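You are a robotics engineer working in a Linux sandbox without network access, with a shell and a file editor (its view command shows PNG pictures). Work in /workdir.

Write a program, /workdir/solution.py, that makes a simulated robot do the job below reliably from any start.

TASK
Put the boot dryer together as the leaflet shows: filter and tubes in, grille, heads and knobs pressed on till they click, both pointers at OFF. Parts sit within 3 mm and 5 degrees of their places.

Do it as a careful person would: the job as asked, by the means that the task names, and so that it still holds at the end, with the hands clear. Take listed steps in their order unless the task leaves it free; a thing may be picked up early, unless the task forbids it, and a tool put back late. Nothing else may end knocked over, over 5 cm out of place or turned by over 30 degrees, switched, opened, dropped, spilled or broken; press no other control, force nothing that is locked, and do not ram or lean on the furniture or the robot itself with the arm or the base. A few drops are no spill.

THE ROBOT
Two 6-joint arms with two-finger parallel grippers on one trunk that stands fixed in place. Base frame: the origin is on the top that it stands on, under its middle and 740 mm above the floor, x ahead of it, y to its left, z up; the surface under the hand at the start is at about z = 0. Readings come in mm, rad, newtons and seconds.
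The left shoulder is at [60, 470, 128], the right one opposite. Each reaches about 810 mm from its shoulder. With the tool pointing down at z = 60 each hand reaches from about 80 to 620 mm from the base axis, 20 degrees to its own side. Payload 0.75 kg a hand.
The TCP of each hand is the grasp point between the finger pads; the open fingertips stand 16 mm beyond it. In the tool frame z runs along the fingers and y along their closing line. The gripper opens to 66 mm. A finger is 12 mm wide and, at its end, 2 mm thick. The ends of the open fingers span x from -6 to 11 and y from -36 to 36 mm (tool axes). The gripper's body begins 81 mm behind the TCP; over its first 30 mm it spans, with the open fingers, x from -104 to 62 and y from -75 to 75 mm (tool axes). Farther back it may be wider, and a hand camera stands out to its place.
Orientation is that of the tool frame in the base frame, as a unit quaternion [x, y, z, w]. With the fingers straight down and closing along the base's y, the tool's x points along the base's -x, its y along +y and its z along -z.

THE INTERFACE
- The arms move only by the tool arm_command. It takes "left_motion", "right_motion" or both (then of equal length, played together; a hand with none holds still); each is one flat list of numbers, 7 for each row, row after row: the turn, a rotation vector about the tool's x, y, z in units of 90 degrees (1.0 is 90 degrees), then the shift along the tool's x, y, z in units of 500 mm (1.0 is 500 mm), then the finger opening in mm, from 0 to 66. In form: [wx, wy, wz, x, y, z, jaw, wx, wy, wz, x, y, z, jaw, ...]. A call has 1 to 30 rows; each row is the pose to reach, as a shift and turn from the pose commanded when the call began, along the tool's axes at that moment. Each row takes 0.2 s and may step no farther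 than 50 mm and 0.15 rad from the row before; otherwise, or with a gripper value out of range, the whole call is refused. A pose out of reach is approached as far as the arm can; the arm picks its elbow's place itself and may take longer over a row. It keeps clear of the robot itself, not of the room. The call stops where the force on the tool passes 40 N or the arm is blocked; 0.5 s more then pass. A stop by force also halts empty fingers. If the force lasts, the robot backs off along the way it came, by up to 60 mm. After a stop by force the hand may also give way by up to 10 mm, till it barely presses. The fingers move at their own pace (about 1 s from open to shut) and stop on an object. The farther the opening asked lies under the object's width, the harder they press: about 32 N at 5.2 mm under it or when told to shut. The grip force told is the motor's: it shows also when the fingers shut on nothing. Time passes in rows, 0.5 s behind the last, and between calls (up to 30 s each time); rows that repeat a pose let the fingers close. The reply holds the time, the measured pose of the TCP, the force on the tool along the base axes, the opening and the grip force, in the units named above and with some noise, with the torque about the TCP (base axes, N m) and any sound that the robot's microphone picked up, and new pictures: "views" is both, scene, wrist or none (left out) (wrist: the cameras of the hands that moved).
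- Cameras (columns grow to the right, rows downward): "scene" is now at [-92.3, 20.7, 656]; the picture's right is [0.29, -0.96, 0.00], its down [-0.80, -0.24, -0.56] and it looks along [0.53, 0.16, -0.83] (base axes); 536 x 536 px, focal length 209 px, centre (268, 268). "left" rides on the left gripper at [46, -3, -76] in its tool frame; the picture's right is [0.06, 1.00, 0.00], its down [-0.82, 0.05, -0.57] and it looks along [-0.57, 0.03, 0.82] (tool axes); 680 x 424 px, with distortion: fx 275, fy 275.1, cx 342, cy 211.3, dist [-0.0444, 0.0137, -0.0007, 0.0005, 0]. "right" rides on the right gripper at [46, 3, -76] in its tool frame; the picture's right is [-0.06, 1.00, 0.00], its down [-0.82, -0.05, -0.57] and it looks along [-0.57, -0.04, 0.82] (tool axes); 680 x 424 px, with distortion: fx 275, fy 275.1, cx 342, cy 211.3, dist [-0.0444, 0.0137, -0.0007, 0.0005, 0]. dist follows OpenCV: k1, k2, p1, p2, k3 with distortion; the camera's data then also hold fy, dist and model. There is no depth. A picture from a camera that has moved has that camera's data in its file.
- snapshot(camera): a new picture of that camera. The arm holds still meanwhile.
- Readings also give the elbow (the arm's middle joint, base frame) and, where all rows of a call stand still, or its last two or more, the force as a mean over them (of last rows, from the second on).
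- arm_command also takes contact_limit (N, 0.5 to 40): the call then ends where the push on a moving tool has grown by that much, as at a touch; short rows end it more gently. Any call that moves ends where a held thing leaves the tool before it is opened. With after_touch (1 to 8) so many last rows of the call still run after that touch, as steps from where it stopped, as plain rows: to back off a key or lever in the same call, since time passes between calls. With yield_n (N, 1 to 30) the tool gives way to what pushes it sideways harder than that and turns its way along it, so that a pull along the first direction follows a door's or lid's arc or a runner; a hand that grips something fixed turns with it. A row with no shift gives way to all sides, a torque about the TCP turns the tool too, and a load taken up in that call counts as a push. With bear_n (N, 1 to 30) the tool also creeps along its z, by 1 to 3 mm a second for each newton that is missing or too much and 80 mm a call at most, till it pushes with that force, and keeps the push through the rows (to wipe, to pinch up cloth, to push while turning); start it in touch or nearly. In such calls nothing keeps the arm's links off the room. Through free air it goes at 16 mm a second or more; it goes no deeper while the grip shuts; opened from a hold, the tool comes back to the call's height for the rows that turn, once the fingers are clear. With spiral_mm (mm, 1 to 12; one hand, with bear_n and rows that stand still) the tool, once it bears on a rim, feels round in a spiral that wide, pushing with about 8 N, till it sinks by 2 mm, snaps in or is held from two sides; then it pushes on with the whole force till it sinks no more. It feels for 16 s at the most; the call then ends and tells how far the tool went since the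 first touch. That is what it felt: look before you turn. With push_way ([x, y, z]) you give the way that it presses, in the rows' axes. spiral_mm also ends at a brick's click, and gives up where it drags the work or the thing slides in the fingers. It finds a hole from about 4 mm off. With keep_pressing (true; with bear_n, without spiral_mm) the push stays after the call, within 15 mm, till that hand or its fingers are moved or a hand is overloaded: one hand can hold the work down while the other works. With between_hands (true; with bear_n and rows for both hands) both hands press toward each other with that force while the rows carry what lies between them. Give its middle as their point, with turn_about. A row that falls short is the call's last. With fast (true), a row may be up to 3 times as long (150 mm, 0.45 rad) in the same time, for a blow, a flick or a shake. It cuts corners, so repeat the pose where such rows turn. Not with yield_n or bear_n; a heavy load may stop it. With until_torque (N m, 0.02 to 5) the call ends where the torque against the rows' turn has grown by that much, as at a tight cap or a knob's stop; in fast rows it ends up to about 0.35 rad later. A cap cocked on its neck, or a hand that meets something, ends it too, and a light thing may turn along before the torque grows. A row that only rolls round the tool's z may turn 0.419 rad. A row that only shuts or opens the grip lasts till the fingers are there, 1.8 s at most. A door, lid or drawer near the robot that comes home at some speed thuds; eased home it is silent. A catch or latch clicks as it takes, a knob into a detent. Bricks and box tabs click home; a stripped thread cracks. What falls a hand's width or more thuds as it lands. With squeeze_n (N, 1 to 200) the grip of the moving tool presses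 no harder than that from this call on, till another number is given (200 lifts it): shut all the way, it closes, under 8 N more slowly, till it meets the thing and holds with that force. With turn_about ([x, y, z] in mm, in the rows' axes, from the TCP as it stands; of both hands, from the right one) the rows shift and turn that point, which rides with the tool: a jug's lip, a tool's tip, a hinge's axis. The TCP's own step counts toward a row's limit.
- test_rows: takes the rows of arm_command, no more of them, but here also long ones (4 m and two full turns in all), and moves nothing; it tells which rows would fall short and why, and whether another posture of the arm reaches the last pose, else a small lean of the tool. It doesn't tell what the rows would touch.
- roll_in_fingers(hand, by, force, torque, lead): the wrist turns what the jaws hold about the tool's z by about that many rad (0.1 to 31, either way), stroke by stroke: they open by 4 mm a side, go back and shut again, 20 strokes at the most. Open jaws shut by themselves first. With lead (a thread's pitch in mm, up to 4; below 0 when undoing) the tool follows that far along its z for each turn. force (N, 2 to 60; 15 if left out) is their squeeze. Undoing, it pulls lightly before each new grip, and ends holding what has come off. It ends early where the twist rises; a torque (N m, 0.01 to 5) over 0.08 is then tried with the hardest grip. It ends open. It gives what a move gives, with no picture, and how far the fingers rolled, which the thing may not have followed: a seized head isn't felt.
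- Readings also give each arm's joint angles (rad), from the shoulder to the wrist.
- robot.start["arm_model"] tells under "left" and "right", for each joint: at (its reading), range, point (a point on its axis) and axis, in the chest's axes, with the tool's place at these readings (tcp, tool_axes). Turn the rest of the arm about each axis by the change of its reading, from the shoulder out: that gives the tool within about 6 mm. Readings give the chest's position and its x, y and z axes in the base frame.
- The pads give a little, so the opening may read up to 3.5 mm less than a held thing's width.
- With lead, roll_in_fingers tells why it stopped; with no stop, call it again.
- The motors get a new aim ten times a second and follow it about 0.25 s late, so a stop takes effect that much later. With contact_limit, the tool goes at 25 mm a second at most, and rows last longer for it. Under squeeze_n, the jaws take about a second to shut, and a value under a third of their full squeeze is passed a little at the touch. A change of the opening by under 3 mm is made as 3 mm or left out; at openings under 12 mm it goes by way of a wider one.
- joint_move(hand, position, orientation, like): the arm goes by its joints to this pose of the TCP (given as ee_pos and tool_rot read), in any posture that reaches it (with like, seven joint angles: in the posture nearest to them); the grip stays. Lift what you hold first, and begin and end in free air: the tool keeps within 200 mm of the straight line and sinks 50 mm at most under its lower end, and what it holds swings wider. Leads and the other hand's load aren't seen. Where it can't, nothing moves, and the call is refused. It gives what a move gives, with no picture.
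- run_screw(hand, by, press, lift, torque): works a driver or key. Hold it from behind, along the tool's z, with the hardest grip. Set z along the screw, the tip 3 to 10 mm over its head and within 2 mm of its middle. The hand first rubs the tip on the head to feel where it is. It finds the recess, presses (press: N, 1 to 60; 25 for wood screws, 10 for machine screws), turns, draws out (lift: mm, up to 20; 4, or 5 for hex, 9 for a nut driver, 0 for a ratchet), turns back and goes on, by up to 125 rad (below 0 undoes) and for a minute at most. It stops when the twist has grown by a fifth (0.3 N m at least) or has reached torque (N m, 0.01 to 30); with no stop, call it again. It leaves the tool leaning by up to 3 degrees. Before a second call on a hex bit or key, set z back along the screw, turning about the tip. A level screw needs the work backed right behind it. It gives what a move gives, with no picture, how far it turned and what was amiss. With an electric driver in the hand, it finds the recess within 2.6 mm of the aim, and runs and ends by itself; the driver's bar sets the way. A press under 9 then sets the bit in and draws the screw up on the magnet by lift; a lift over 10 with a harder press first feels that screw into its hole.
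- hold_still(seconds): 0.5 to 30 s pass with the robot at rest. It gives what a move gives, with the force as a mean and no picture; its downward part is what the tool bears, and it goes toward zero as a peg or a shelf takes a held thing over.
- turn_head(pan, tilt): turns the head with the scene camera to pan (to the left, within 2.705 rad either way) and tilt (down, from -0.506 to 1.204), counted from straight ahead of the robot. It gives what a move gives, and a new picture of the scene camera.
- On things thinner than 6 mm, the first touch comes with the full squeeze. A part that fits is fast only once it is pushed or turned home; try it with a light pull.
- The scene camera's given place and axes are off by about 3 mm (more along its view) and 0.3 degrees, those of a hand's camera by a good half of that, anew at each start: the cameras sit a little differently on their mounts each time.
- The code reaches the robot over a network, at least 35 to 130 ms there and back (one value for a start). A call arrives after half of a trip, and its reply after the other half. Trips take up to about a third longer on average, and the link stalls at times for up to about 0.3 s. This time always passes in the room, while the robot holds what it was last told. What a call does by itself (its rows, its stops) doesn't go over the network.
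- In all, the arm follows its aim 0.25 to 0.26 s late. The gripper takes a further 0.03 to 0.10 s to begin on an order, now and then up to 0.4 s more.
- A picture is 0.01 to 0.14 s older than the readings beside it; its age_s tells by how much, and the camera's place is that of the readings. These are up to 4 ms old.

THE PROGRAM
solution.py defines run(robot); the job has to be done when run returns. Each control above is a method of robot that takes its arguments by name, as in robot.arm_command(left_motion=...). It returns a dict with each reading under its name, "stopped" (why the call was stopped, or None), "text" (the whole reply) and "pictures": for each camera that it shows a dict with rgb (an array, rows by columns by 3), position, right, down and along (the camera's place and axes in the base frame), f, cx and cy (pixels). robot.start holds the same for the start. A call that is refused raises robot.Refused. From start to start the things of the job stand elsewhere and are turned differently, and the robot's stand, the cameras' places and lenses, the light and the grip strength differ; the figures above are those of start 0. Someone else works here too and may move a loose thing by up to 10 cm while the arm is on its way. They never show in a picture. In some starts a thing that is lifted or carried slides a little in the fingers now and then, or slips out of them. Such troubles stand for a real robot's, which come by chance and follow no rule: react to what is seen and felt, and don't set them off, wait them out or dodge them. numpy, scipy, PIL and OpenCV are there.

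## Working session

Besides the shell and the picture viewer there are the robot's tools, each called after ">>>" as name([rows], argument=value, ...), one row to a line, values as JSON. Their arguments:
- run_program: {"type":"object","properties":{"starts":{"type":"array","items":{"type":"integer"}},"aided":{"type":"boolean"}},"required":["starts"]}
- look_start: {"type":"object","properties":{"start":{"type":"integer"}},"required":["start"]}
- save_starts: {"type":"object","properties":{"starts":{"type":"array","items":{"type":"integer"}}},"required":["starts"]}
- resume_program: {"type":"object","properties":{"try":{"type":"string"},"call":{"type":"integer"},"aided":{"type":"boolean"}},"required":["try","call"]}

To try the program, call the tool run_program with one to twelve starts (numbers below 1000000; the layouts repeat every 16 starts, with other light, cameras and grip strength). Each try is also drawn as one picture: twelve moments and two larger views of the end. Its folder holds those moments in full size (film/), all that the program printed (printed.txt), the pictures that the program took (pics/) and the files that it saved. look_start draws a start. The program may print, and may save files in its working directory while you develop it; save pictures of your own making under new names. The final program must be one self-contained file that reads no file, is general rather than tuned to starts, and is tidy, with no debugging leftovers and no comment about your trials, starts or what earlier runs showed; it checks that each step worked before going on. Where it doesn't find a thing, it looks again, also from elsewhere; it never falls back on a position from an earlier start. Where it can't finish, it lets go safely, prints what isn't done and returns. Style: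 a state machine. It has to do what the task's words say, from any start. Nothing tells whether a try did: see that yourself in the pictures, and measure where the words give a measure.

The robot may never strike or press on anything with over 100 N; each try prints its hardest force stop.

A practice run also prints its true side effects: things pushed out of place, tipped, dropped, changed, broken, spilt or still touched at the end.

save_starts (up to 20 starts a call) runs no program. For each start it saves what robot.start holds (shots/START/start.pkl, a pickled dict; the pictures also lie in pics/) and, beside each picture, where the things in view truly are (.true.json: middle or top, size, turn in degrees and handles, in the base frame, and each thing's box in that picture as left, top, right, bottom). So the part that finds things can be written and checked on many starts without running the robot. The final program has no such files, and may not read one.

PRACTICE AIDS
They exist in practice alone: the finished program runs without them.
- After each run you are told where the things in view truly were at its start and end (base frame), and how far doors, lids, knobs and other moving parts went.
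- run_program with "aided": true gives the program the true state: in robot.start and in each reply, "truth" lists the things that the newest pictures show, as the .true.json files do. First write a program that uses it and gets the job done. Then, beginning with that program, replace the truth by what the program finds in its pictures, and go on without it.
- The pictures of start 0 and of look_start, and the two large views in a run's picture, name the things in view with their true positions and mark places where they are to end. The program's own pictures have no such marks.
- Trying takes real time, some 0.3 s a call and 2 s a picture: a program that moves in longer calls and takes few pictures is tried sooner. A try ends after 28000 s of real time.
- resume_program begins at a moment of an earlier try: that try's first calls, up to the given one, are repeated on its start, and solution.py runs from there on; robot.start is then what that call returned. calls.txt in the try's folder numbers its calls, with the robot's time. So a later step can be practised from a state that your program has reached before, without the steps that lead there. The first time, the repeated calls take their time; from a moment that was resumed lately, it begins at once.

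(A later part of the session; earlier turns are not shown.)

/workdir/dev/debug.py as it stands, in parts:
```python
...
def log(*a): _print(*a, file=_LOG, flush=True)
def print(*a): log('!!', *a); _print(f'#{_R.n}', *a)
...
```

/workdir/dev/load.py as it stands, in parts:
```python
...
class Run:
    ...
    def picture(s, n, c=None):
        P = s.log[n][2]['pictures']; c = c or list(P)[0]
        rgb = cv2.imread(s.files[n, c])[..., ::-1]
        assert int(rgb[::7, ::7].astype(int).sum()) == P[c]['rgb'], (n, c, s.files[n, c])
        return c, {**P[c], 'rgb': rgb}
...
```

>>> run_program(starts=[3,8], aided=true)

```text
start 3: the program ran to its end; ended at 623 s after 432 calls; force stops 0; side effects: none; picture: runs/012_start3/film.png
truly, at the start (base frame, mm): dryer base middle [409.0, 42.0, 44.0], turned -90.0 degrees; air filter middle [273.0, 184.0, 11.0], turned 108.0 degrees; boot tube middle [197.0, 471.0, 83.0], turned -168.0 degrees; boot tube middle [403.0, 245.0, 83.0], turned -102.0 degrees; glove tube middle [293.0, 434.0, 55.0], turned 82.0 degrees; glove tube middle [366.0, 322.0, 55.0], turned -41.0 degrees; filter grille middle [257.0, 58.0, 14.0], turned 30.0 degrees; heat knob middle [254.0, -43.0, 11.0], turned -75.0 degrees; timer knob middle [202.0, -159.0, 11.0], turned -122.0 degrees; boot head middle [155.0, 211.0, 25.0], turned -72.0 degrees; boot head middle [254.0, 303.0, 25.0], turned -47.0 degrees; glove head middle [172.0, -240.0, 23.0], turned -52.0 degrees; glove head middle [160.0, 13.0, 23.0], turned -77.0 degrees; leaflet middle [641.0, 123.0, 133.0], turned -96.0 degrees
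truly, at the end (base frame, mm): dryer base middle [409.0, 42.0, 44.0], turned -90.0 degrees; boot tube middle [430.0, 327.0, 83.0], turned -120.0 degrees; boot tube middle [454.0, 103.0, 149.0], turned -107.0 degrees; glove tube middle [415.0, -82.0, 121.0], turned -67.0 degrees; glove tube middle [413.0, 166.0, 121.0], turned -94.0 degrees; filter grille middle [373.0, 42.0, 80.0], turned 23.0 degrees; heat knob middle [362.0, 110.0, 77.0], turned -88.0 degrees; timer knob middle [363.0, -26.0, 77.0], turned -88.0 degrees; boot head middle [155.0, 211.0, 25.0], turned -72.0 degrees; boot head middle [254.0, 303.0, 25.0], turned -47.0 degrees; glove head middle [172.0, -240.0, 23.0], turned -52.0 degrees; glove head middle [160.0, 13.0, 23.0], turned -77.0 degrees
#365 carry: the dryer base isn't where it was
#373 carry: the dryer base isn't where it was
#380 carry: the dryer base isn't where it was
#388 carry: the dryer base isn't where it was
#396 carry: the dryer base isn't where it was
#403 carry: the dryer base isn't where it was
#411 carry: the dryer base isn't where it was
#419 carry: the dryer base isn't where it was
#432 Not done: boot tube, glove head, glove head, boot head, boot head
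calls 432 cpu 47

start 8: the program ran to its end; ended at 671 s after 437 calls; force stops 0; side effects: none; picture: runs/012_start8/film.png
truly, at the start (base frame, mm): dryer base middle [372.0, 100.0, 44.0], turned -82.0 degrees; air filter middle [63.0, 226.0, 11.0], turned -128.0 degrees; boot tube middle [258.0, 341.0, 20.0], turned -145.0 degrees; boot tube middle [433.0, 339.0, 83.0], turned 18.0 degrees; glove tube middle [324.0, 438.0, 16.0], turned -67.0 degrees; glove tube middle [364.0, 355.0, 55.0], turned -80.0 degrees; filter grille middle [81.0, 70.0, 14.0], turned -91.0 degrees; heat knob middle [121.0, -49.0, 11.0], turned -71.0 degrees; timer knob middle [215.0, -61.0, 11.0], turned 21.0 degrees; boot head middle [212.0, 236.0, 25.0], turned -80.0 degrees; boot head middle [215.0, 316.0, 25.0], turned -2.0 degrees; glove head middle [215.0, -221.0, 23.0], turned -143.0 degrees; glove head middle [201.0, 136.0, 23.0], turned 172.0 degrees
truly, at the end (base frame, mm): dryer base middle [371.0, 98.0, 44.0], turned -82.0 degrees; air filter middle [335.0, 93.0, 77.0], turned -42.0 degrees; boot tube middle [274.0, 332.0, 83.0], turned 95.0 degrees; boot tube middle [407.0, 164.0, 149.0], turned 4.0 degrees; glove tube middle [393.0, -23.0, 121.0], turned -112.0 degrees; glove tube middle [488.0, 248.0, 43.0], turned 172.0 degrees; filter grille middle [335.0, 93.0, 80.0], turned -65.0 degrees; heat knob middle [316.0, 159.0, 77.0], turned -81.0 degrees; timer knob middle [335.0, 25.0, 77.0], turned -83.0 degrees; boot head middle [212.0, 236.0, 25.0], turned -80.0 degrees; boot head middle [157.0, -28.0, 25.0], turned 46.0 degrees; glove head middle [215.0, -221.0, 23.0], turned -143.0 degrees; glove head middle [201.0, 136.0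, 23.0], turned 172.0 degrees
#365 carry: the dryer base isn't where it was
#373 carry: the dryer base isn't where it was
#381 carry: the dryer base isn't where it was
#389 carry: the dryer base isn't where it was
#397 carry: the dryer base isn't where it was
#405 carry: the dryer base isn't where it was
#413 carry: the dryer base isn't where it was
#421 carry: the dryer base isn't where it was
#437 Not done: boot tube, glove head, glove head, boot head, boot head
calls 437 cpu 47
```

```bash
cd /workdir && grep -n "RESULT\|!!\|APPROACH\|lost\|TAMP" runs/012_start3/trace.txt | cut -c1-200 | head -40; awk '/^#3[45][0-9] .*APPROACH/{f=1} f' runs/012_start3/trace.txt | head -48 | cut -c1-200
```

```text
30:#20 t=46.4 cpu=12 APPROACH left air filter@[275. 185.  11.] lean 0 yaw 0.0 tilt 10 aside=False
57:   RESULT air filter@[375.7  44.9  76.3] lean 0 yaw -17.3 rel [ 0.6  0.1 -0.7] choose turn 71.8  truth [372.0, 42.0, 77.0] yaw 91.0 tilt 0
60:#53 t=82.2 cpu=14 APPROACH right filter grille@[253.8  59.8  13.5] lean 0 yaw 0.0 tilt 20 aside=False
108:   RESULT filter grille@[374.9  46.   79.7] lean 0 yaw -6.1 rel [-0.2 -0.1  0.2] choose turn 83.1  truth [373.0, 42.0, 80.0] yaw 23.0 tilt 0
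111:#104 t=143.4 cpu=17 APPROACH left heat knob@[258.1 -40.4  10.2] lean 0 yaw 0.0 tilt 20 aside=False
115:#109 t=158.7 cpu=18 APPROACH left heat knob@[257.8 -42.   10. ] lean 0 yaw -75.4 tilt 10 aside=False
147:   RESULT heat knob@[364.4 112.9  76.1] lean 2 yaw -88.2 rel [ 0.2  0.  -0.2] choose turn 1.0  truth [362.0, 110.0, 77.0] yaw -88.0 tilt 0
150:#144 t=193.9 cpu=20 APPROACH right timer knob@[ 205.2 -158.8   10.2] lean 0 yaw 0.0 tilt 10 aside=False
154:#148 t=205.5 cpu=21 APPROACH right timer knob@[ 204.7 -156.3   10.4] lean 0 yaw -120.9 tilt 10 aside=False
192:   RESULT timer knob@[366.1 -22.5  77.5] lean 1 yaw -88.0 rel [ 0.5 -0.3  1.3] choose turn 1.1  truth [363.0, -26.0, 77.0] yaw -88.0 tilt 0
195:#192 t=248.4 cpu=24 APPROACH left glove tube@[366.8 325.   55. ] lean 0 yaw 0.0 tilt 20 aside=False
236:   RESULT glove tube@[414.5 170.6 122.2] lean 0 yaw -52.7 rel [-0.4  0.1  1.1] choose turn 36.5  truth [413.0, 166.0, 121.0] yaw -94.0 tilt 0
239:#238 t=302.9 cpu=26 APPROACH left glove tube@[291.6 435.9  55. ] lean 0 yaw 0.0 tilt 37 aside=False
304:   RESULT glove tube@[418.1 -77.6 120.8] lean 1 yaw -149.2 rel [ 0.8  0.5 -0.1] choose turn -60.0  truth [415.0, -82.0, 121.0] yaw -67.0 tilt 0
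307:#315 t=394.5 cpu=31 APPROACH left boot tube@[398.2 244.7  82.5] lean 0 yaw 0.0 tilt 20 aside=False
337:   RESULT boot tube@[455.  107.1 149.2] lean 0 yaw -5.2 rel [-0.4  0.1  0.6] choose turn 83.9  truth [454.0, 103.0, 149.0] yaw -107.0 tilt 0
340:#351 t=435.9 cpu=34 APPROACH left boot tube@[196.9 472.9  82.5] lean 0 yaw 0.0 tilt 37 aside=False
354:!! carry: the dryer base isn't where it was
363:!! carry: the dryer base isn't where it was
372:!! carry: the dryer base isn't where it was
381:!! carry: the dryer base isn't where it was
390:!! carry: the dryer base isn't where it was
399:!! carry: the dryer base isn't where it was
408:!! carry: the dryer base isn't where it was
417:!! carry: the dryer base isn't where it was
425:!! Not done: boot tube, glove head, glove head, boot head, boot head
#351 t=435.9 cpu=34 APPROACH left boot tube@[196.9 472.9  82.5] lean 0 yaw 0.0 tilt 37 aside=False
   #353 fit boot tube: m=0.90 n=337 s=0.51 d=[-0.1  1.6 -0.2] [ 0.2 -0.2  0. ]
#353 t=443.7 cpu=34 TAKE
   #355 fit boot tube: m=0.84 n=331 s=0.46 d=[-0.2  0.1  0.2] [-0.  -0.   0.1]
   settled [ 0.6 -0.7 -0.5] [ 0.1  0.  -0.2] #357
   settled [-0.5  0.3 -0.5] [-0.3 -0.1  0.5] #359
#360 t=450.9 cpu=34 LIFT
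   #362 fit boot tube: m=0.85 n=244 s=0.48 d=[ 0.9 -0.5  0.2] [ 0.2 -1.  -0. ]
   pads in part [  1.1   0.9 112.1] gap 38.6 boot tube@[193.  473.  126.7] lean 1 yaw -0.2  truth [194.0, 471.0, 127.0] yaw -168.0 tilt 1
#362 t=452.3 cpu=35 CARRY
   #365 fit boot tube: m=0.82 n=171 s=0.48 d=[-0.2  0.4 -0.2] [ 0.6  0.1 -0. ]
   pads in part [  1.1   1.7 112.4] gap 38.6 boot tube@[457.  -12.5 191.8] lean 1 yaw 66.8  truth [454.0, -17.0, 192.0] yaw -101.0 tilt 1
   #365 fit dryer base: none
   #365 fit dryer base: none
!! carry: the dryer base isn't where it was
#365 t=462.8 cpu=36 RECOVER
#367 t=465.1 cpu=36 SURVEY
   #370 fit-scene dryer base: m=0.90 n=289 s=0.57 d=[0.4 1.5 0. ] [-0.  0. -0.]
#370 t=473.2 cpu=37 CARRY
   #373 fit boot tube: m=0.84 n=169 s=0.49 d=[-0.1  0.2 -0. ] [ 0.1  0.1 -0. ]
   pads in part [  1.2   1.6 112.4] gap 38.6 boot tube@[455.1 -14.7 191.4] lean 0 yaw 66.9  truth [452.0, -19.0, 191.0] yaw -101.0 tilt 1
   #373 fit dryer base: none
   #373 fit dryer base: none
!! carry: the dryer base isn't where it was
#373 t=481.9 cpu=37 RECOVER
#375 t=484.2 cpu=37 SURVEY
   #377 fit-scene dryer base: m=0.90 n=289 s=0.57 d=[0.4 1.5 0. ] [-0.  0. -0.]
#377 t=491.0 cpu=38 CARRY
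   #380 fit boot tube: m=0.80 n=174 s=0.46 d=[-0.1 -0.   0. ] [-0.   0.1 -0. ]
   pads in part [  1.2   1.6 112.4] gap 38.6 boot tube@[456.  -14.3 192.1] lean 1 yaw 67.0  truth [453.0, -18.0, 192.0] yaw -101.0 tilt 1
   #380 fit dryer base: none
   #380 fit dryer base: none
!! carry: the dryer base isn't where it was
#380 t=499.9 cpu=39 RECOVER
#382 t=502.2 cpu=39 SURVEY
   #385 fit-scene dryer base: m=0.90 n=288 s=0.57 d=[0.4 1.5 0. ] [-0.  0. -0.]
#385 t=510.6 cpu=40 CARRY
   #388 fit boot tube: m=0.82 n=244 s=0.49 d=[-0.2 -0.5  0.2] [-0.5  0.1  0. ]
   pads in part [  1.1   1.2 112.2] gap 38.6 boot tube@[454.3 -14.6 191.3] lean 1 yaw 66.8  truth [451.0, -19.0, 191.0] yaw -101.0 tilt 1
   #388 fit dryer base: none
   #388 fit dryer base: none
!! carry: the dryer base isn't where it was
#388 t=521.3 cpu=40 RECOVER
#390 t=523.6 cpu=40 SURVEY
   #393 fit-scene dryer base: m=0.89 n=289 s=0.57 d=[0.4 1.5 0. ] [-0.  0. -0.]
#393 t=531.2 cpu=41 CARRY
   #396 fit boot tube: m=0.80 n=244 s=0.49 d=[-0.1 -0.  -0. ] [0.  0.1 0. ]
   pads in part [  1.1   1.2 112.2] gap 38.6 boot tube@[456.4 -13.5 190.2] lean 1 yaw 66.9  truth [453.0, -17.0, 190.0] yaw -101.0 tilt 1
```

```bash
cd /workdir && grep -n "RESULT\|!!\|APPROACH\|lost\|TAMP\|heard" runs/012_start8/trace.txt | cut -c1-200 | head -50; awk '/^#3[3-5][0-9] .*APPROACH/{f=1} f' runs/012_start8/trace.txt | head -60 | cut -c1-200
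```

```text
31:#20 t=49.4 cpu=13 APPROACH left air filter@[ 67.2 224.4  11. ] lean 0 yaw 0.0 tilt 10 aside=False
67:   RESULT air filter@[340.7  93.4  83.2] lean 0 yaw 85.5 rel [-0.1  0.2  6.2] tamp turn 168.0  truth [336.0, 95.0, 84.0] yaw -43.0 tilt 0
68:#61 t=100.4 cpu=14 TAMP
83:   RESULT air filter@[340.5  93.5  77.3] lean 1 yaw 85.5 rel [-0.4 -0.3  0.3] choose turn 168.0  truth [337.0, 95.0, 77.0] yaw -42.0 tilt 0
86:#80 t=120.7 cpu=15 APPROACH left filter grille@[80.3 67.8 13.5] lean 0 yaw 0.0 tilt 10 aside=False
119:   #113 t=159.1 arm_command {} | heard: snap
124:   RESULT filter grille@[340.6  93.2  79.7] lean 0 yaw 25.7 rel [ 0.2 -0.1  0.2] choose turn 108.2  truth [337.0, 95.0, 80.0] yaw -66.0 tilt 0
127:#119 t=164.9 cpu=17 APPROACH left heat knob@[125.2 -51.6  10.2] lean 0 yaw 0.0 tilt 20 aside=False
131:#122 t=169.7 cpu=19 APPROACH left heat knob@[124.6 -51.6   9.9] lean 0 yaw -71.9 tilt 10 aside=False
158:   #150 t=202.1 arm_command {} | heard: snap
163:   RESULT heat knob@[321.6 159.1  76.2] lean 1 yaw -82.6 rel [0.3 0.  0. ] choose turn -0.1  truth [318.0, 161.0, 77.0] yaw -82.0 tilt 0
166:#156 t=207.5 cpu=21 APPROACH left timer knob@[221.2 -62.5  10.2] lean 0 yaw 0.0 tilt 20 aside=False
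170:#159 t=212.5 cpu=22 APPROACH right timer knob@[219.7 -62.8  10.2] lean 0 yaw 20.4 tilt 10 aside=False
201:   #193 t=263.8 arm_command {} | heard: snap
206:   RESULT timer knob@[339.2  24.7  76.8] lean 1 yaw -83.6 rel [ 0.  -0.3  0.6] choose turn -1.0  truth [336.0, 26.0, 77.0] yaw -84.0 tilt 0
209:#199 t=270.2 cpu=24 APPROACH left glove tube@[373.6 356.7  55. ] lean 0 yaw 0.0 tilt 20 aside=False
243:   RESULT glove tube@[364.7 221.9 122.3] lean 0 yaw -10.5 rel [-0.2 -0.6  1.4] choose turn 72.0  truth [361.0, 223.0, 121.0] yaw -91.0 tilt 0
246:#236 t=318.6 cpu=27 APPROACH left glove tube@[336.8 438.9  15.5] lean 90 yaw 27.4 tilt 50 aside=False
289:   RESULT glove tube@[397.2 -23.6 120.1] lean 1 yaw -82.3 rel [-0.7  0.  -1. ] choose turn 0.3  truth [394.0, -23.0, 121.0] yaw -82.0 tilt 0
292:#289 t=387.4 cpu=32 APPROACH left boot tube@[443.  339.9  82.5] lean 0 yaw 0.0 tilt 10 aside=False
330:   RESULT boot tube@[412.2 163.1 149.1] lean 0 yaw -10.7 rel [-0.2 -0.9  0.7] choose turn 71.8  truth [407.0, 164.0, 149.0] yaw 4.0 tilt 0
333:#329 t=432.1 cpu=36 APPROACH left boot head@[217. 311.  25.] lean 0 yaw 0.0 tilt 10 aside=True
350:#351 t=464.6 cpu=37 APPROACH left boot tube@[265.8 344.   20. ] lean 90 yaw -55.8 tilt 90 aside=False
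364:!! carry: the dryer base isn't where it was
373:!! carry: the dryer base isn't where it was
382:!! carry: the dryer base isn't where it was
391:!! carry: the dryer base isn't where it was
400:!! carry: the dryer base isn't where it was
409:!! carry: the dryer base isn't where it was
418:!! carry: the dryer base isn't where it was
427:!! carry: the dryer base isn't where it was
436:!! Not done: boot tube, glove head, glove head, boot head, boot head
#351 t=464.6 cpu=37 APPROACH left boot tube@[265.8 344.   20. ] lean 90 yaw -55.8 tilt 90 aside=False
   #353 fit boot tube: m=0.93 n=150 s=0.56 d=[-0.5 -6.   1.8] [-0.7 -0.3 -0. ]
#353 t=471.7 cpu=37 TAKE
   #355 fit boot tube: m=0.95 n=138 s=0.56 d=[ 0.1 -0.  -0.1] [-0.   0.2 -0. ]
   settled [-0.5  0.1  0. ] [-0.4 -0.3  0.1] #357
   settled [-0.1 -0.4 -0.3] [-0.  -0.1 -0.1] #359
#360 t=479.9 cpu=37 LIFT
   #362 fit boot tube: m=0.86 n=94 s=0.51 d=[-0.3  0.2  0.6] [0.2 0.4 0. ]
   pads in part [  0.4   0.1 110.2] gap 38.3 boot tube@[259.8 342.9  65.4] lean 90 yaw 128.8  truth [255.0, 344.0, 64.0] yaw -145.0 tilt 90
#362 t=481.4 cpu=38 CARRY
   #365 fit boot tube: m=0.82 n=94 s=0.46 d=[ 0.1  0.1 -0. ] [ 0.1 -0.   0. ]
   pads in part [  0.4   0.1 110.2] gap 38.3 boot tube@[428.3  46.8 189.7] lean 0 yaw -10.5  truth [426.0, 49.0, 191.0] yaw -156.0 tilt 0
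   #365 fit dryer base: none
   #365 fit dryer base: none
!! carry: the dryer base isn't where it was
#365 t=491.8 cpu=38 RECOVER
#367 t=494.5 cpu=38 SURVEY
   #370 fit-scene dryer base: m=0.93 n=292 s=0.64 d=[ 1.2 -0.9 -0. ] [ 0.  -0.   0.6]
#370 t=502.7 cpu=39 CARRY
   #373 fit boot tube: m=0.81 n=94 s=0.47 d=[-0. -0. -0.] [-0.  0. -0.]
   pads in part [  0.4   0.  110.3] gap 38.3 boot tube@[430.8  46.  189.6] lean 0 yaw -10.5  truth [428.0, 48.0, 191.0] yaw -156.0 tilt 0
   #373 fit dryer base: none
   #373 fit dryer base: none
!! carry: the dryer base isn't where it was
#373 t=512.2 cpu=39 RECOVER
#375 t=514.9 cpu=39 SURVEY
   #378 fit-scene dryer base: m=0.93 n=293 s=0.64 d=[ 1.2 -0.9 -0. ] [ 0.  -0.   0.6]
#378 t=523.1 cpu=40 CARRY
   #381 fit boot tube: m=0.83 n=93 s=0.47 d=[ 0.2  0.  -0. ] [-0.  -0.1  0. ]
   pads in part [  0.3   0.  110.3] gap 38.3 boot tube@[430.8  46.3 191.1] lean 0 yaw -10.2  truth [428.0, 48.0, 192.0] yaw -156.0 tilt 0
   #381 fit dryer base: none
   #381 fit dryer base: none
!! carry: the dryer base isn't where it was
#381 t=532.5 cpu=40 RECOVER
#383 t=535.2 cpu=40 SURVEY
   #386 fit-scene dryer base: m=0.93 n=292 s=0.64 d=[ 1.2 -0.9 -0. ] [ 0.  -0.   0.6]
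#386 t=543.4 cpu=41 CARRY
   #389 fit boot tube: m=0.82 n=93 s=0.47 d=[ 0.1  0.1 -0. ] [ 0. -0. -0.]
   pads in part [  0.3   0.  110.3] gap 38.3 boot tube@[428.3  44.9 187.5] lean 0 yaw -10.6  truth [426.0, 47.0, 189.0] yaw -156.0 tilt 0
   #389 fit dryer base: none
   #389 fit dryer base: none
!! carry: the dryer base isn't where it was
#389 t=552.9 cpu=41 RECOVER
#391 t=555.6 cpu=41 SURVEY
   #394 fit-scene dryer base: m=0.93 n=292 s=0.64 d=[ 1.2 -0.9 -0. ] [ 0.  -0.   0.5]
#394 t=563.8 cpu=42 CARRY
   #397 fit boot tube: m=0.82 n=93 s=0.46 d=[-0.  -0.1 -0. ] [-0.  0. -0.]
   pads in part [  0.3   0.  110.3] gap 38.3 boot tube@[428.5  47.2 188.1] lean 0 yaw -10.5  truth [426.0, 49.0, 190.0] yaw -156.0 tilt 0
   #397 fit dryer base: none
   #397 fit dryer base: none
!! carry: the dryer base isn't where it was
#397 t=573.3 cpu=42 RECOVER
#399 t=576.0 cpu=42 SURVEY
   #402 fit-scene dryer base: m=0.93 n=292 s=0.64 d=[ 1.2 -0.9 -0. ] [ 0.  -0.   0.6]
#402 t=584.1 cpu=43 CARRY
   #405 fit boot tube: m=0.77 n=93 s=0.46 d=[-0. -0. -0.] [-0.  0. -0.]
   pads in part [  0.3   0.  110.3] gap 38.3 boot tube@[428.   45.8 188.8] lean 0 yaw -10.4  truth [426.0, 48.0, 190.0] yaw -156.0 tilt 0
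   #405 fit dryer base: none
   #405 fit dryer base: none
!! carry: the dryer base isn't where it was
```

View /workdir/runs/012_start8/film.png

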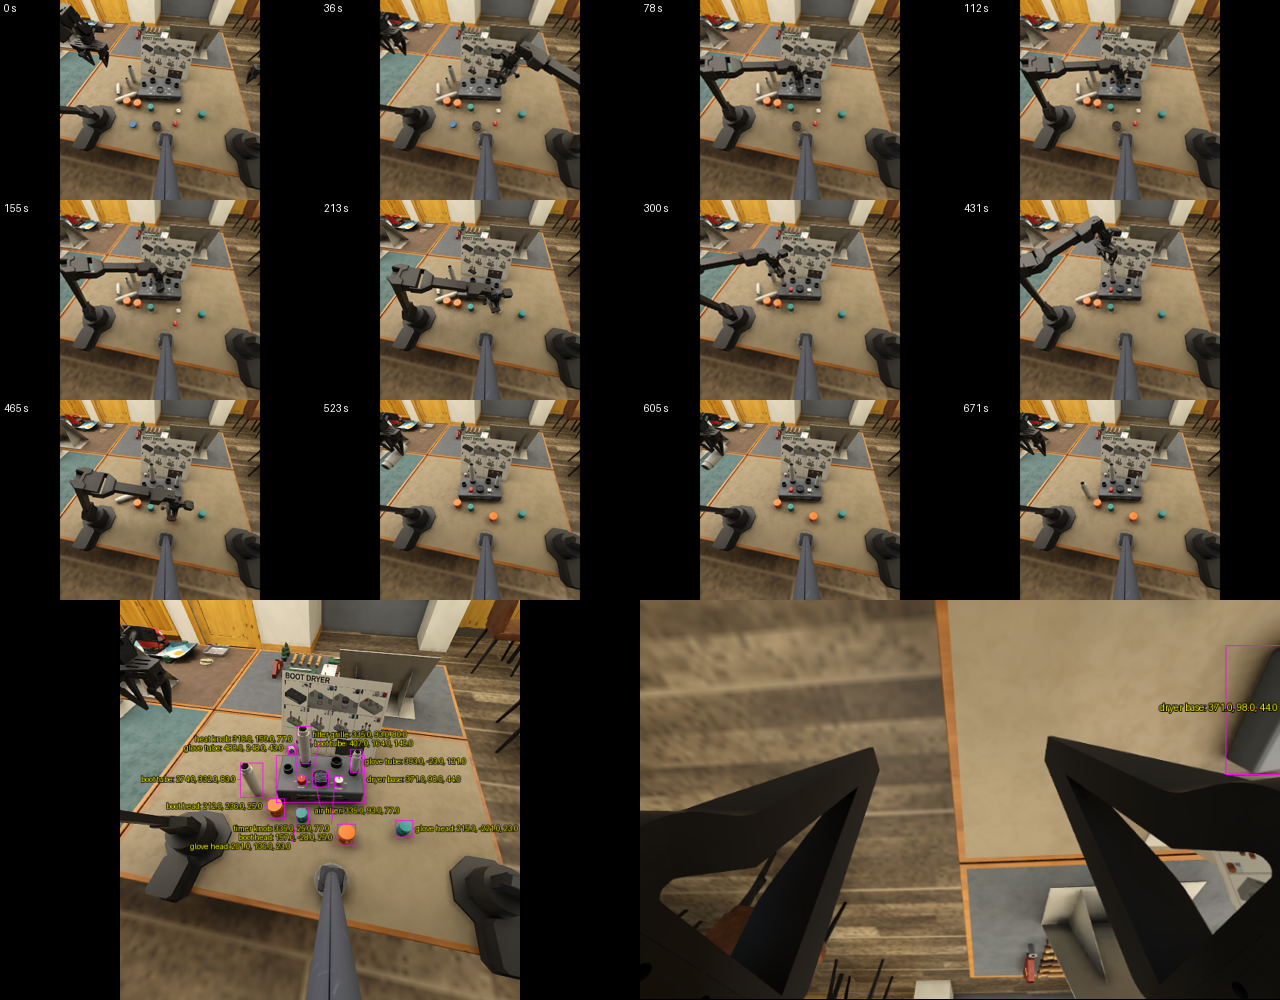

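```bash
cd /workdir && cat > dev/moves.py <<'EOF'
import sys; sys.path.insert(0,'/workdir/dev')
from load import *
R = Run(sys.argv[1]); name = sys.argv[2]; last = None
for n, (call, kw, r) in enumerate(R.log):
    T = [(o['centre'], o['tilt']) for o in r.get('truth', []) if o['name'] == name]
    if T and T != last and (len(sys.argv) < 4 or int(sys.argv[3]) <= n <= int(sys.argv[4])): print(n, call, kw.get('camera', ''), T)
    if T: last = T
EOF
python3 dev/moves.py 012_start8 "glove tube" 230 440 | cut -c1-200; sed -n 244,292p runs/012_start8/trace.txt | cut -c1-180
```

```text
247 arm_command  [([324.0, 437.0, 16.0], 90), ([361.0, 223.0, 121.0], 0)]
248 arm_command  [([325.0, 437.0, 59.0], 90), ([361.0, 223.0, 121.0], 0)]
249 snapshot left [([325.0, 437.0, 60.0], 90), ([361.0, 223.0, 121.0], 0)]
250 arm_command  [([385.0, 116.0, 247.0], 12), ([361.0, 223.0, 121.0], 0)]
251 arm_command  [([341.0, 5.0, 163.0], 1), ([361.0, 223.0, 121.0], 0)]
253 arm_command  [([393.0, -24.0, 161.0], 1), ([361.0, 223.0, 121.0], 0)]
254 arm_command  [([393.0, -21.0, 153.0], 1), ([361.0, 223.0, 121.0], 0)]
256 arm_command  [([392.0, -24.0, 149.0], 1), ([361.0, 223.0, 121.0], 0)]
257 arm_command  [([392.0, -22.0, 143.0], 1), ([361.0, 223.0, 121.0], 0)]
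259 arm_command  [([393.0, -20.0, 143.0], 1), ([361.0, 223.0, 121.0], 0)]
260 arm_command  [([393.0, -22.0, 145.0], 1), ([361.0, 223.0, 121.0], 0)]
261 arm_command  [([391.0, -21.0, 144.0], 1), ([361.0, 223.0, 121.0], 0)]
262 arm_command  [([393.0, -22.0, 144.0], 1), ([361.0, 223.0, 121.0], 0)]
263 arm_command  [([392.0, -21.0, 142.0], 1), ([361.0, 223.0, 121.0], 0)]
268 arm_command  [([393.0, -22.0, 154.0], 1), ([361.0, 223.0, 121.0], 0)]
269 arm_command  [([393.0, -22.0, 152.0], 1), ([361.0, 223.0, 121.0], 0)]
271 arm_command  [([394.0, -21.0, 152.0], 1), ([361.0, 223.0, 121.0], 0)]
272 arm_command  [([392.0, -22.0, 149.0], 1), ([361.0, 223.0, 121.0], 0)]
273 arm_command  [([392.0, -21.0, 146.0], 1), ([361.0, 223.0, 121.0], 0)]
274 arm_command  [([392.0, -21.0, 143.0], 1), ([361.0, 223.0, 121.0], 0)]
275 arm_command  [([393.0, -22.0, 141.0], 1), ([361.0, 223.0, 121.0], 0)]
277 arm_command  [([393.0, -22.0, 140.0], 1), ([361.0, 223.0, 121.0], 0)]
278 arm_command  [([393.0, -20.0, 129.0], 2), ([361.0, 223.0, 121.0], 0)]
279 arm_command  [([394.0, -21.0, 126.0], 3), ([361.0, 223.0, 121.0], 0)]
280 arm_command  [([394.0, -21.0, 123.0], 2), ([361.0, 223.0, 121.0], 0)]
281 arm_command  [([394.0, -21.0, 122.0], 2), ([361.0, 223.0, 121.0], 0)]
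282 arm_command  [([394.0, -22.0, 121.0], 2), ([361.0, 223.0, 121.0], 0)]
284 arm_command  [([394.0, -22.0, 121.0], 1), ([361.0, 223.0, 121.0], 0)]
285 arm_command  [([394.0, -23.0, 121.0], 0), ([361.0, 223.0, 121.0], 0)]
325 arm_command  [([393.0, -22.0, 121.0], 0), ([484.0, 247.0, 45.0], 132)]
326 arm_command  [([393.0, -23.0, 121.0], 0), ([488.0, 248.0, 43.0], 129)]
#235 t=318.6 cpu=26 CHOOSE
   #236 fit-scene dryer base: m=0.94 n=388 s=0.68 d=[0.1 0.4 0. ] [-0. -0.  0.]
#236 t=318.6 cpu=27 APPROACH left glove tube@[336.8 438.9  15.5] lean 90 yaw 27.4 tilt 50 aside=False
   #239 fit glove tube: m=0.78 n=305 s=0.41 d=[-1.5  6.6 -8.1] [ 4.5 -0.   0.1]
#239 t=327.8 cpu=27 TAKE
   #241 fit glove tube: m=0.61 n=324 s=0.34 d=[ 0.2  0.2 -0.1] [ 0.  -0.2 -0. ]
   settled [0.8 0.3 0.6] [ 0.1 -0.2 -0.1] #243
   settled [-0.9 -0.3 -1.1] [-0.  -0.1 -0.1] #246
#247 t=336.8 cpu=27 LIFT
   #249 fit glove tube: m=0.70 n=168 s=0.31 d=[ 0.2  0.5 -1.7] [0.4 0.5 0. ]
   pads in part [-0.5  0.1 83.4] gap 29.6 glove tube@[331.7 435.5  59.7] lean 90 yaw -144.2  truth [325.0, 437.0, 60.0] yaw -75.0 tilt 90
#249 t=338.2 cpu=28 CARRY
   #252 fit glove tube: m=0.68 n=171 s=0.36 d=[1.2 0.1 0.3] [ 0.1 -0.9  0. ]
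   pads in part [-0.3  0.1 83.1] gap 29.6 glove tube@[344.6   3.1 163.4] lean 1 yaw -82.6  truth [341.0, 5.0, 163.0] yaw -83.0 tilt 1
   #252 fit dryer base: m=1.00 n=24 s=0.38 d=[ 0.3 -1.2 -0.1] [-0.1 -0.  -0.1]
#252 t=349.9 cpu=31 ALIGN
   #255 fit glove tube: m=0.65 n=171 s=0.34 d=[-0.2  0.  -0. ] [ 0.   0.2 -0. ]
   pads in part [-0.4  0.1 83.1] gap 29.6 glove tube@[396.9 -21.7 153.5] lean 1 yaw -82.2  truth [393.0, -21.0, 153.0] yaw -83.0 tilt 1
   #255 fit dryer base: none
   settled [-1.4  0.9 -2. ] [ 0.4  0.4 -0.1] #261
#261 t=359.4 cpu=31 PRESS
   #262 push 0 h=23.2 off [ 0.7 -0.7] F [ 3.9 -4.2  0.2] gap 29.6
   #263 push 4 h=21.4 off [0.4 0. ] F [ 2.8 -4.2  0.2] gap 29.6
   #264 push 2 h=21.5 off [0.4 0.2] F [ 1.7 -2.8 -0.6] gap 29.6
   #265 push 5 h=21.5 off [-0.1 -0.2] F [ 2.7 -2.4  1.9] gap 29.6
   #266 push 9 h=21.1 off [ 0.4 -0.2] F [ 4.5 -3.7  4.7] gap 29.6
#267 t=366.1 cpu=31 ALIGN
   #270 fit glove tube: m=0.66 n=171 s=0.35 d=[ 0.4 -0.  -0. ] [-0.  -0.2  0. ]
   pads in part [-0.4  0.2 83.2] gap 29.6 glove tube@[396.6 -22.8 152.6] lean 0 yaw -82.7  truth [393.0, -22.0, 152.0] yaw -83.0 tilt 1
   #270 fit dryer base: none
   settled [-0.4  0.3  0.4] [-0.2 -0.   0.1] #273
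#273 t=371.7 cpu=31 PRESS
   #274 push 0 h=21.9 off [-0.1  0.2] F [-1.5  1.9  2.3] gap 29.6
   #275 push 0 h=20.3 off [ 0.6 -0.9] F [ 1.7 -0.8  3. ] gap 29.6
   #276 push 0 h=20.0 off [ 0.7 -1. ] F [ 1.2 -0.9  2.8] gap 29.6
   #277 push 4 h=19.5 off [ 0.9 -1.3] F [ 2.5 -2.2  4.4] gap 29.6
   #278 push 7 h=8.2 off [0.6 3.4] F [ 1.7 -1.1  1.8] gap 29.6
   #279 push 0 h=5.1 off [0.9 2.4] F [-1.6  2.6  2.6] gap 29.6
   #280 push 0 h=2.3 off [1.  1.9] F [-0.2  1.8  2.6] gap 29.6
   #281 push 0 h=0.7 off [1.1 1.1] F [-1.2  1.9  3.3] gap 29.6
   #282 push 0 h=0.6 off [1.2 0.2] F [-0.8  1.6  4.8] gap 29.6
   #283 push 4 h=0.7 off [ 1.4 -0.4] F [-0.3  1.5  7.1] gap 29.6
#287 t=387.4 cpu=31 VERIFY
   #288 fit dryer base: m=0.79 n=28 s=0.30 d=[ 1.7 -0.4  0.5] [-0.1 -0.2  0.1]
   #288 fit glove tube: m=0.73 n=304 s=0.40 d=[-0.7  0.  -1. ] [-0.1 -0.5  0. ]
   RESULT glove tube@[397.2 -23.6 120.1] lean 1 yaw -82.3 rel [-0.7  0.  -1. ] choose turn 0.3  truth [394.0, -23.0, 121.0] yaw -82.0 tilt 0
#288 t=387.4 cpu=31 CHOOSE
   #289 fit-scene dryer base: m=0.95 n=218 s=0.66 d=[-0.4  0.7  0. ] [-0.  -0.   0.2]
#289 t=387.4 cpu=32 APPROACH left boot tube@[443.  339.9  82.5] lean 0 yaw 0.0 tilt 10 aside=False
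```

```bash
cd /workdir && sed -n 292,349p runs/012_start8/trace.txt | cut -c1-180; python3 - <<'EOF'
import sys; sys.path.insert(0,'/workdir/dev')
from load import *
R = Run('012_start8')
for n in range(318, 330):
    c, kw, r = R.log[n]
    print(n, c, r.get('clock'), r.get('left_ee_pos'), r.get('left_finger_gap'), r.get('left_contact_force'), [(o['name'], o['centre']) for o in r.get('truth', []) if 'tube' in o['name']])
for n in (307, 328): print([f for (k, c), f in R.files.items() if abs(k - n) < 3])
EOF
```

```text
#289 t=387.4 cpu=32 APPROACH left boot tube@[443.  339.9  82.5] lean 0 yaw 0.0 tilt 10 aside=False
   #291 fit boot tube: m=0.84 n=402 s=0.41 d=[-5.3 -2.6  0.5] [-0.   0.2  0. ]
#291 t=393.5 cpu=33 TAKE
   #293 fit boot tube: m=0.83 n=387 s=0.43 d=[ 0.1  0.1 -0.1] [ 0.  0. -0.]
   settled [ 0.2 -0.9 -0.8] [-0.   0.1  0.2] #294
   settled [ 0.2 -0.8 -0.8] [-0.1 -0.  -0.2] #296
#297 t=399.9 cpu=33 LIFT
   #299 fit boot tube: m=0.85 n=307 s=0.45 d=[ 1.2  0.5 -0.4] [ 0.4 -0.1 -0. ]
   pads in part [ -0.4   0.2 130.6] gap 38.6 boot tube@[436.4 339.  127.8] lean 1 yaw -0.3  truth [431.0, 340.0, 128.0] yaw 18.0 tilt 1
#299 t=401.4 cpu=33 CARRY
   #301 fit boot tube: m=0.80 n=307 s=0.45 d=[ 0.2 -0.   0. ] [-0.  -0.1  0. ]
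   pads in part [ -0.4   0.1 130.6] gap 38.6 boot tube@[441.2 204.3 191.9] lean 0 yaw -10.7  truth [436.0, 206.0, 192.0] yaw 8.0 tilt 0
   #301 fit dryer base: m=0.87 n=248 s=0.46 d=[-0.6  0.   0.2] [-0.  -0.1  0.1]
#301 t=404.7 cpu=34 ALIGN
   #304 fit boot tube: m=0.80 n=306 s=0.45 d=[-0.4 -0.  -0. ] [-0.   0.1 -0. ]
   pads in part [ -0.3   0.1 130.6] gap 38.6 boot tube@[413.3 163.5 180.7] lean 0 yaw -10.5  truth [408.0, 165.0, 180.0] yaw 8.0 tilt 0
   #304 fit dryer base: m=0.89 n=161 s=0.46 d=[0.4 0.4 0.1] [ 0.1 -0.1  0. ]
   settled [ 0.7 -0.1  1.5] [-0.1 -0.1  0. ] #307
#307 t=411.1 cpu=34 PRESS
   #308 push 0 h=26.3 off [ 1.8 -0.1] F [ 3.8 -2.5  1.2] gap 38.6
   #309 push 4 h=26.0 off [1.9 0.3] F [ 2.7 -1.9 -0.2] gap 38.6
   #310 push 7 h=25.6 off [0.2 1.5] F [ 1.8 -1.   1.4] gap 38.6
#311 t=415.2 cpu=34 ALIGN
   #314 fit boot tube: m=0.81 n=306 s=0.45 d=[ 0.  -0.1 -0. ] [-0. -0.  0.]
   pads in part [ -0.3   0.2 130.6] gap 38.6 boot tube@[412.8 165.  179.1] lean 0 yaw -10.5  truth [408.0, 166.0, 179.0] yaw 8.0 tilt 0
   #314 fit dryer base: m=0.89 n=148 s=0.46 d=[-0.3 -0.  -0.1] [0. 0. 0.]
   settled [ 0.3  0.4 -0.2] [0.1 0.  0. ] #316
#316 t=419.7 cpu=34 PRESS
   #317 push 0 h=21.5 off [-1.5 -1.4] F [ 4.8 -3.7  1.1] gap 38.6
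   #318 push 0 h=20.5 off [-0.9 -1.5] F [ 5.2 -2.6  1.7] gap 38.6
   #319 push 0 h=20.4 off [-0.8 -1.7] F [ 5.  -3.   1.6] gap 38.6
   #320 push 4 h=18.8 off [ 0.1 -0.2] F [ 5.8 -3.6  2. ] gap 38.6
   #321 push 2 h=18.8 off [-0.1 -0.1] F [ 5.3 -3.9  2.6] gap 38.6
   #322 push 5 h=17.2 off [-0.3  0.4] F [ 3.8 -3.1  1.2] gap 38.6
   #323 push 4 h=17.1 off [-0.4  0.5] F [ 1.2  0.1 -1.7] gap 38.6
#327 t=432.1 cpu=34 VERIFY
   #328 fit dryer base: m=0.81 n=190 s=0.38 d=[ 1.  -2.   0.3] [-0.3 -0.1  0.2]
   #328 fit boot tube: m=0.81 n=358 s=0.41 d=[-1.  -0.1  0.7] [0.4 0.1 0. ]
   RESULT boot tube@[412.2 163.1 149.1] lean 0 yaw -10.7 rel [-0.2 -0.9  0.7] choose turn 71.8  truth [407.0, 164.0, 149.0] yaw 4.0 tilt 0
#328 t=432.1 cpu=35 CHOOSE
   #329 fit-scene dryer base: m=0.93 n=295 s=0.64 d=[ 1.2 -0.9 -0. ] [ 0.  -0.   0.6]
#329 t=432.1 cpu=36 APPROACH left boot head@[217. 311.  25.] lean 0 yaw 0.0 tilt 10 aside=True
   #331 fit boot head: m=0.88 n=137 s=0.52 d=[2.8 4.4 0.2] [ 0.2  0.1 -0. ]
#331 t=439.6 cpu=36 TAKE
   #333 fit boot head: m=0.93 n=137 s=0.47 d=[-0.   0.   0.2] [ 0.1  0.1 -0. ]
   settled [ 0.1 -1.3 -1.4] [0.  0.2 0.2] #334
   settled [0.4 0.1 0.6] [-0.1 -0.2 -0.4] #336
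#337 t=446.2 cpu=36 LIFT
   #339 fit boot head: m=0.97 n=78 s=0.44 d=[-1.4 -1.3 -0.4] [-1.5  1.8 -0. ]
   pads in part [ 0.4  0.4 26.1] gap 52.5 boot head@[219.2 315.   69. ] lean 2 yaw 0.0  truth [214.0, 315.0, 69.0] yaw -2.0 tilt 0
#339 t=447.6 cpu=36 PUT_ASIDE
   #341 fit boot head: m=0.92 n=78 s=0.43 d=[-0.  -0.1  0. ] [-0.1  0.1 -0. ]
   pads in part [ 0.3  0.4 26. ] gap 52.5 boot head@[158.8 -25.4  67.5] lean 0 yaw 47.8  truth [155.0, -25.0, 68.0] yaw 45.0 tilt 2
   #344 push 0 h=3.6 off [1.1 0.4] F [-0.1 -0.7  2. ] gap 52.5
   #345 push 0 h=-0.1 off [1.  0.8] F [-0.1  0.3  5.3] gap 52.5
   #346 push 0 h=-0.7 off [ 1.  -0.3] F [-1.   0.8  7.8] gap 52.5
#350 t=464.6 cpu=36 CHOOSE
   #351 fit-scene dryer base: m=0.92 n=122 s=0.54 d=[ 0.8 -0.5 -0. ] [ 0.  0. -0.]
318 arm_command 421.8 [402.1, 165.9, 225.0] 38.6 [5.2, -2.6, 1.7] [('boot tube', [258.0, 341.0, 20.0]), ('boot tube', [407.0, 165.0, 169.0]), ('glove tube', [394.0, -23.0, 121.0]), ('glove tube', [361.0, 223.0, 121.0])]
319 arm_command 422.9 [402.2, 165.8, 224.9] 38.6 [5.0, -3.0, 1.6] [('boot tube', [258.0, 341.0, 20.0]), ('boot tube', [407.0, 165.0, 169.0]), ('glove tube', [394.0, -23.0, 121.0]), ('glove tube', [361.0, 223.0, 121.0])]
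320 arm_command 423.9 [402.7, 166.8, 223.2] 38.6 [5.8, -3.6, 2.0] [('boot tube', [258.0, 341.0, 20.0]), ('boot tube', [408.0, 166.0, 167.0]), ('glove tube', [394.0, -23.0, 121.0]), ('glove tube', [361.0, 223.0, 121.0])]
321 arm_command 424.9 [402.5, 166.9, 223.2] 38.6 [5.3, -3.9, 2.6] [('boot tube', [258.0, 341.0, 20.0]), ('boot tube', [407.0, 166.0, 167.0]), ('glove tube', [394.0, -23.0, 121.0]), ('glove tube', [361.0, 223.0, 121.0])]
322 arm_command 426.0 [402.4, 167.0, 221.6] 38.6 [3.8, -3.1, 1.2] [('boot tube', [258.0, 341.0, 20.0]), ('boot tube', [407.0, 166.0, 166.0]), ('glove tube', [394.0, -23.0, 121.0]), ('glove tube', [361.0, 223.0, 121.0])]
323 arm_command 427.0 [402.3, 167.1, 221.5] 38.6 [1.2, 0.1, -1.7] [('boot tube', [258.0, 341.0, 20.0]), ('boot tube', [407.0, 166.0, 166.0]), ('glove tube', [394.0, -23.0, 121.0]), ('glove tube', [361.0, 223.0, 121.0])]
324 arm_command 428.0 [402.4, 167.1, 221.5] 38.6 [1.3, -0.2, 1.2] [('boot tube', [258.0, 341.0, 20.0]), ('boot tube', [407.0, 166.0, 166.0]), ('glove tube', [394.0, -23.0, 121.0]), ('glove tube', [361.0, 223.0, 121.0])]
325 arm_command 429.3 [402.5, 167.2, 221.5] 65.5 [0.5, -0.4, 0.3] [('boot tube', [258.0, 341.0, 20.0]), ('boot tube', [408.0, 166.0, 149.0]), ('glove tube', [393.0, -22.0, 121.0]), ('glove tube', [484.0, 247.0, 45.0])]
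326 arm_command 431.3 [394.6, 172.7, 273.0] 65.5 [0.8, -0.3, -2.6] [('boot tube', [258.0, 341.0, 20.0]), ('boot tube', [407.0, 164.0, 149.0]), ('glove tube', [393.0, -23.0, 121.0]), ('glove tube', [488.0, 248.0, 43.0])]
327 arm_command 432.1 [394.4, 172.5, 273.9] 65.5 [2.4, -2.1, 0.3] [('boot tube', [258.0, 341.0, 20.0]), ('boot tube', [407.0, 164.0, 149.0]), ('glove tube', [393.0, -23.0, 121.0]), ('glove tube', [488.0, 248.0, 43.0])]
328 snapshot None None None None [('boot tube', [258.0, 341.0, 20.0]), ('boot tube', [407.0, 164.0, 149.0]), ('glove tube', [393.0, -23.0, 121.0]), ('glove tube', [488.0, 248.0, 43.0])]
329 snapshot None None None None [('boot tube', [258.0, 341.0, 20.0]), ('boot tube', [407.0, 164.0, 149.0]), ('glove tube', [393.0, -23.0, 121.0]), ('glove tube', [488.0, 248.0, 43.0])]
[]
['/workdir/runs/012_start8/pics/364_left.png', '/workdir/runs/012_start8/pics/365_scene.png']
```

```bash
cd /workdir && python3 - <<'EOF'
import sys; sys.path.insert(0,'/workdir/dev')
from load import *
R = Run('012_start8')
print(R.log[325][2]['text'])
print([o for o in R.log[325][2]['truth'] if o['name'] == 'glove tube'])
a = R.picture(328)[1]['rgb'][..., ::-1]; b = cv2.resize(np.ascontiguousarray(R.picture(370)[1]['rgb'][120:332, 120:380, ::-1]), None, fx=2, fy=2, interpolation=cv2.INTER_CUBIC)
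c = R.picture(314)[1]['rgb'][..., ::-1]
cv2.imwrite('/tmp/a.png', np.hstack([c, a, b]))
EOF
```

```text
clock: 429.3
left_ee_pos: [402.5, 167.2, 221.5]
left_tool_rot: [0.29, 0.952, -0.043, 0.087]
left_contact_force: [0.5, -0.4, 0.3]
left_mean force: [1.08, -0.95, 0.68]
left_moment: [0.04, 0.08, -0.02]
left_finger_gap: 65.5
left_gripper_force: 0.0
left_joint angles: [0.721, 0.202, 0.0, 1.344, 0.007, 1.401, 0.129]
left_elbow: [149.1, 392.2, 410.0]
right_ee_pos: [292.6, -516.9, 350.9]
right_tool_rot: [0.021, 0.999, -0.024, 0.021]
right_contact_force: [0.8, -0.3, -0.1]
right_mean force: [0.05, -0.06, -0.05]
right_moment: [-0.01, -0.02, 0.03]
right_finger_gap: 66.1
right_gripper_force: 0.1
right_joint angles: [-0.164, -0.353, 0.0, 1.511, -0.044, 1.934, -0.141]
right_elbow: [13.0, -462.0, 429.9]
left joints allow a turn about the tool's z of: [3.142, -2.793]
chest position: [0.1, -0.0, 128.0]
chest axes: [[1.0, 0.0, 0.0], [0.0, 1.0, 0.0], [0.0, 0.0, 1.0]]
head pan, tilt: [0.182, 1.03]
[{'name': 'glove tube', 'centre': [393.0, -22.0, 121.0], 'size': [31.0, 31.0, 110.0], 'yaw': -83.0, 'tilt': 0, 'foot_top_z': [66.0, 177.0]}, {'name': 'glove tube', 'centre': [484.0, 247.0, 45.0], 'size': [31.0, 31.0, 110.0], 'yaw': 156.0, 'tilt': 132, 'foot_top_z': [-8.0, 98.0]}]
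```

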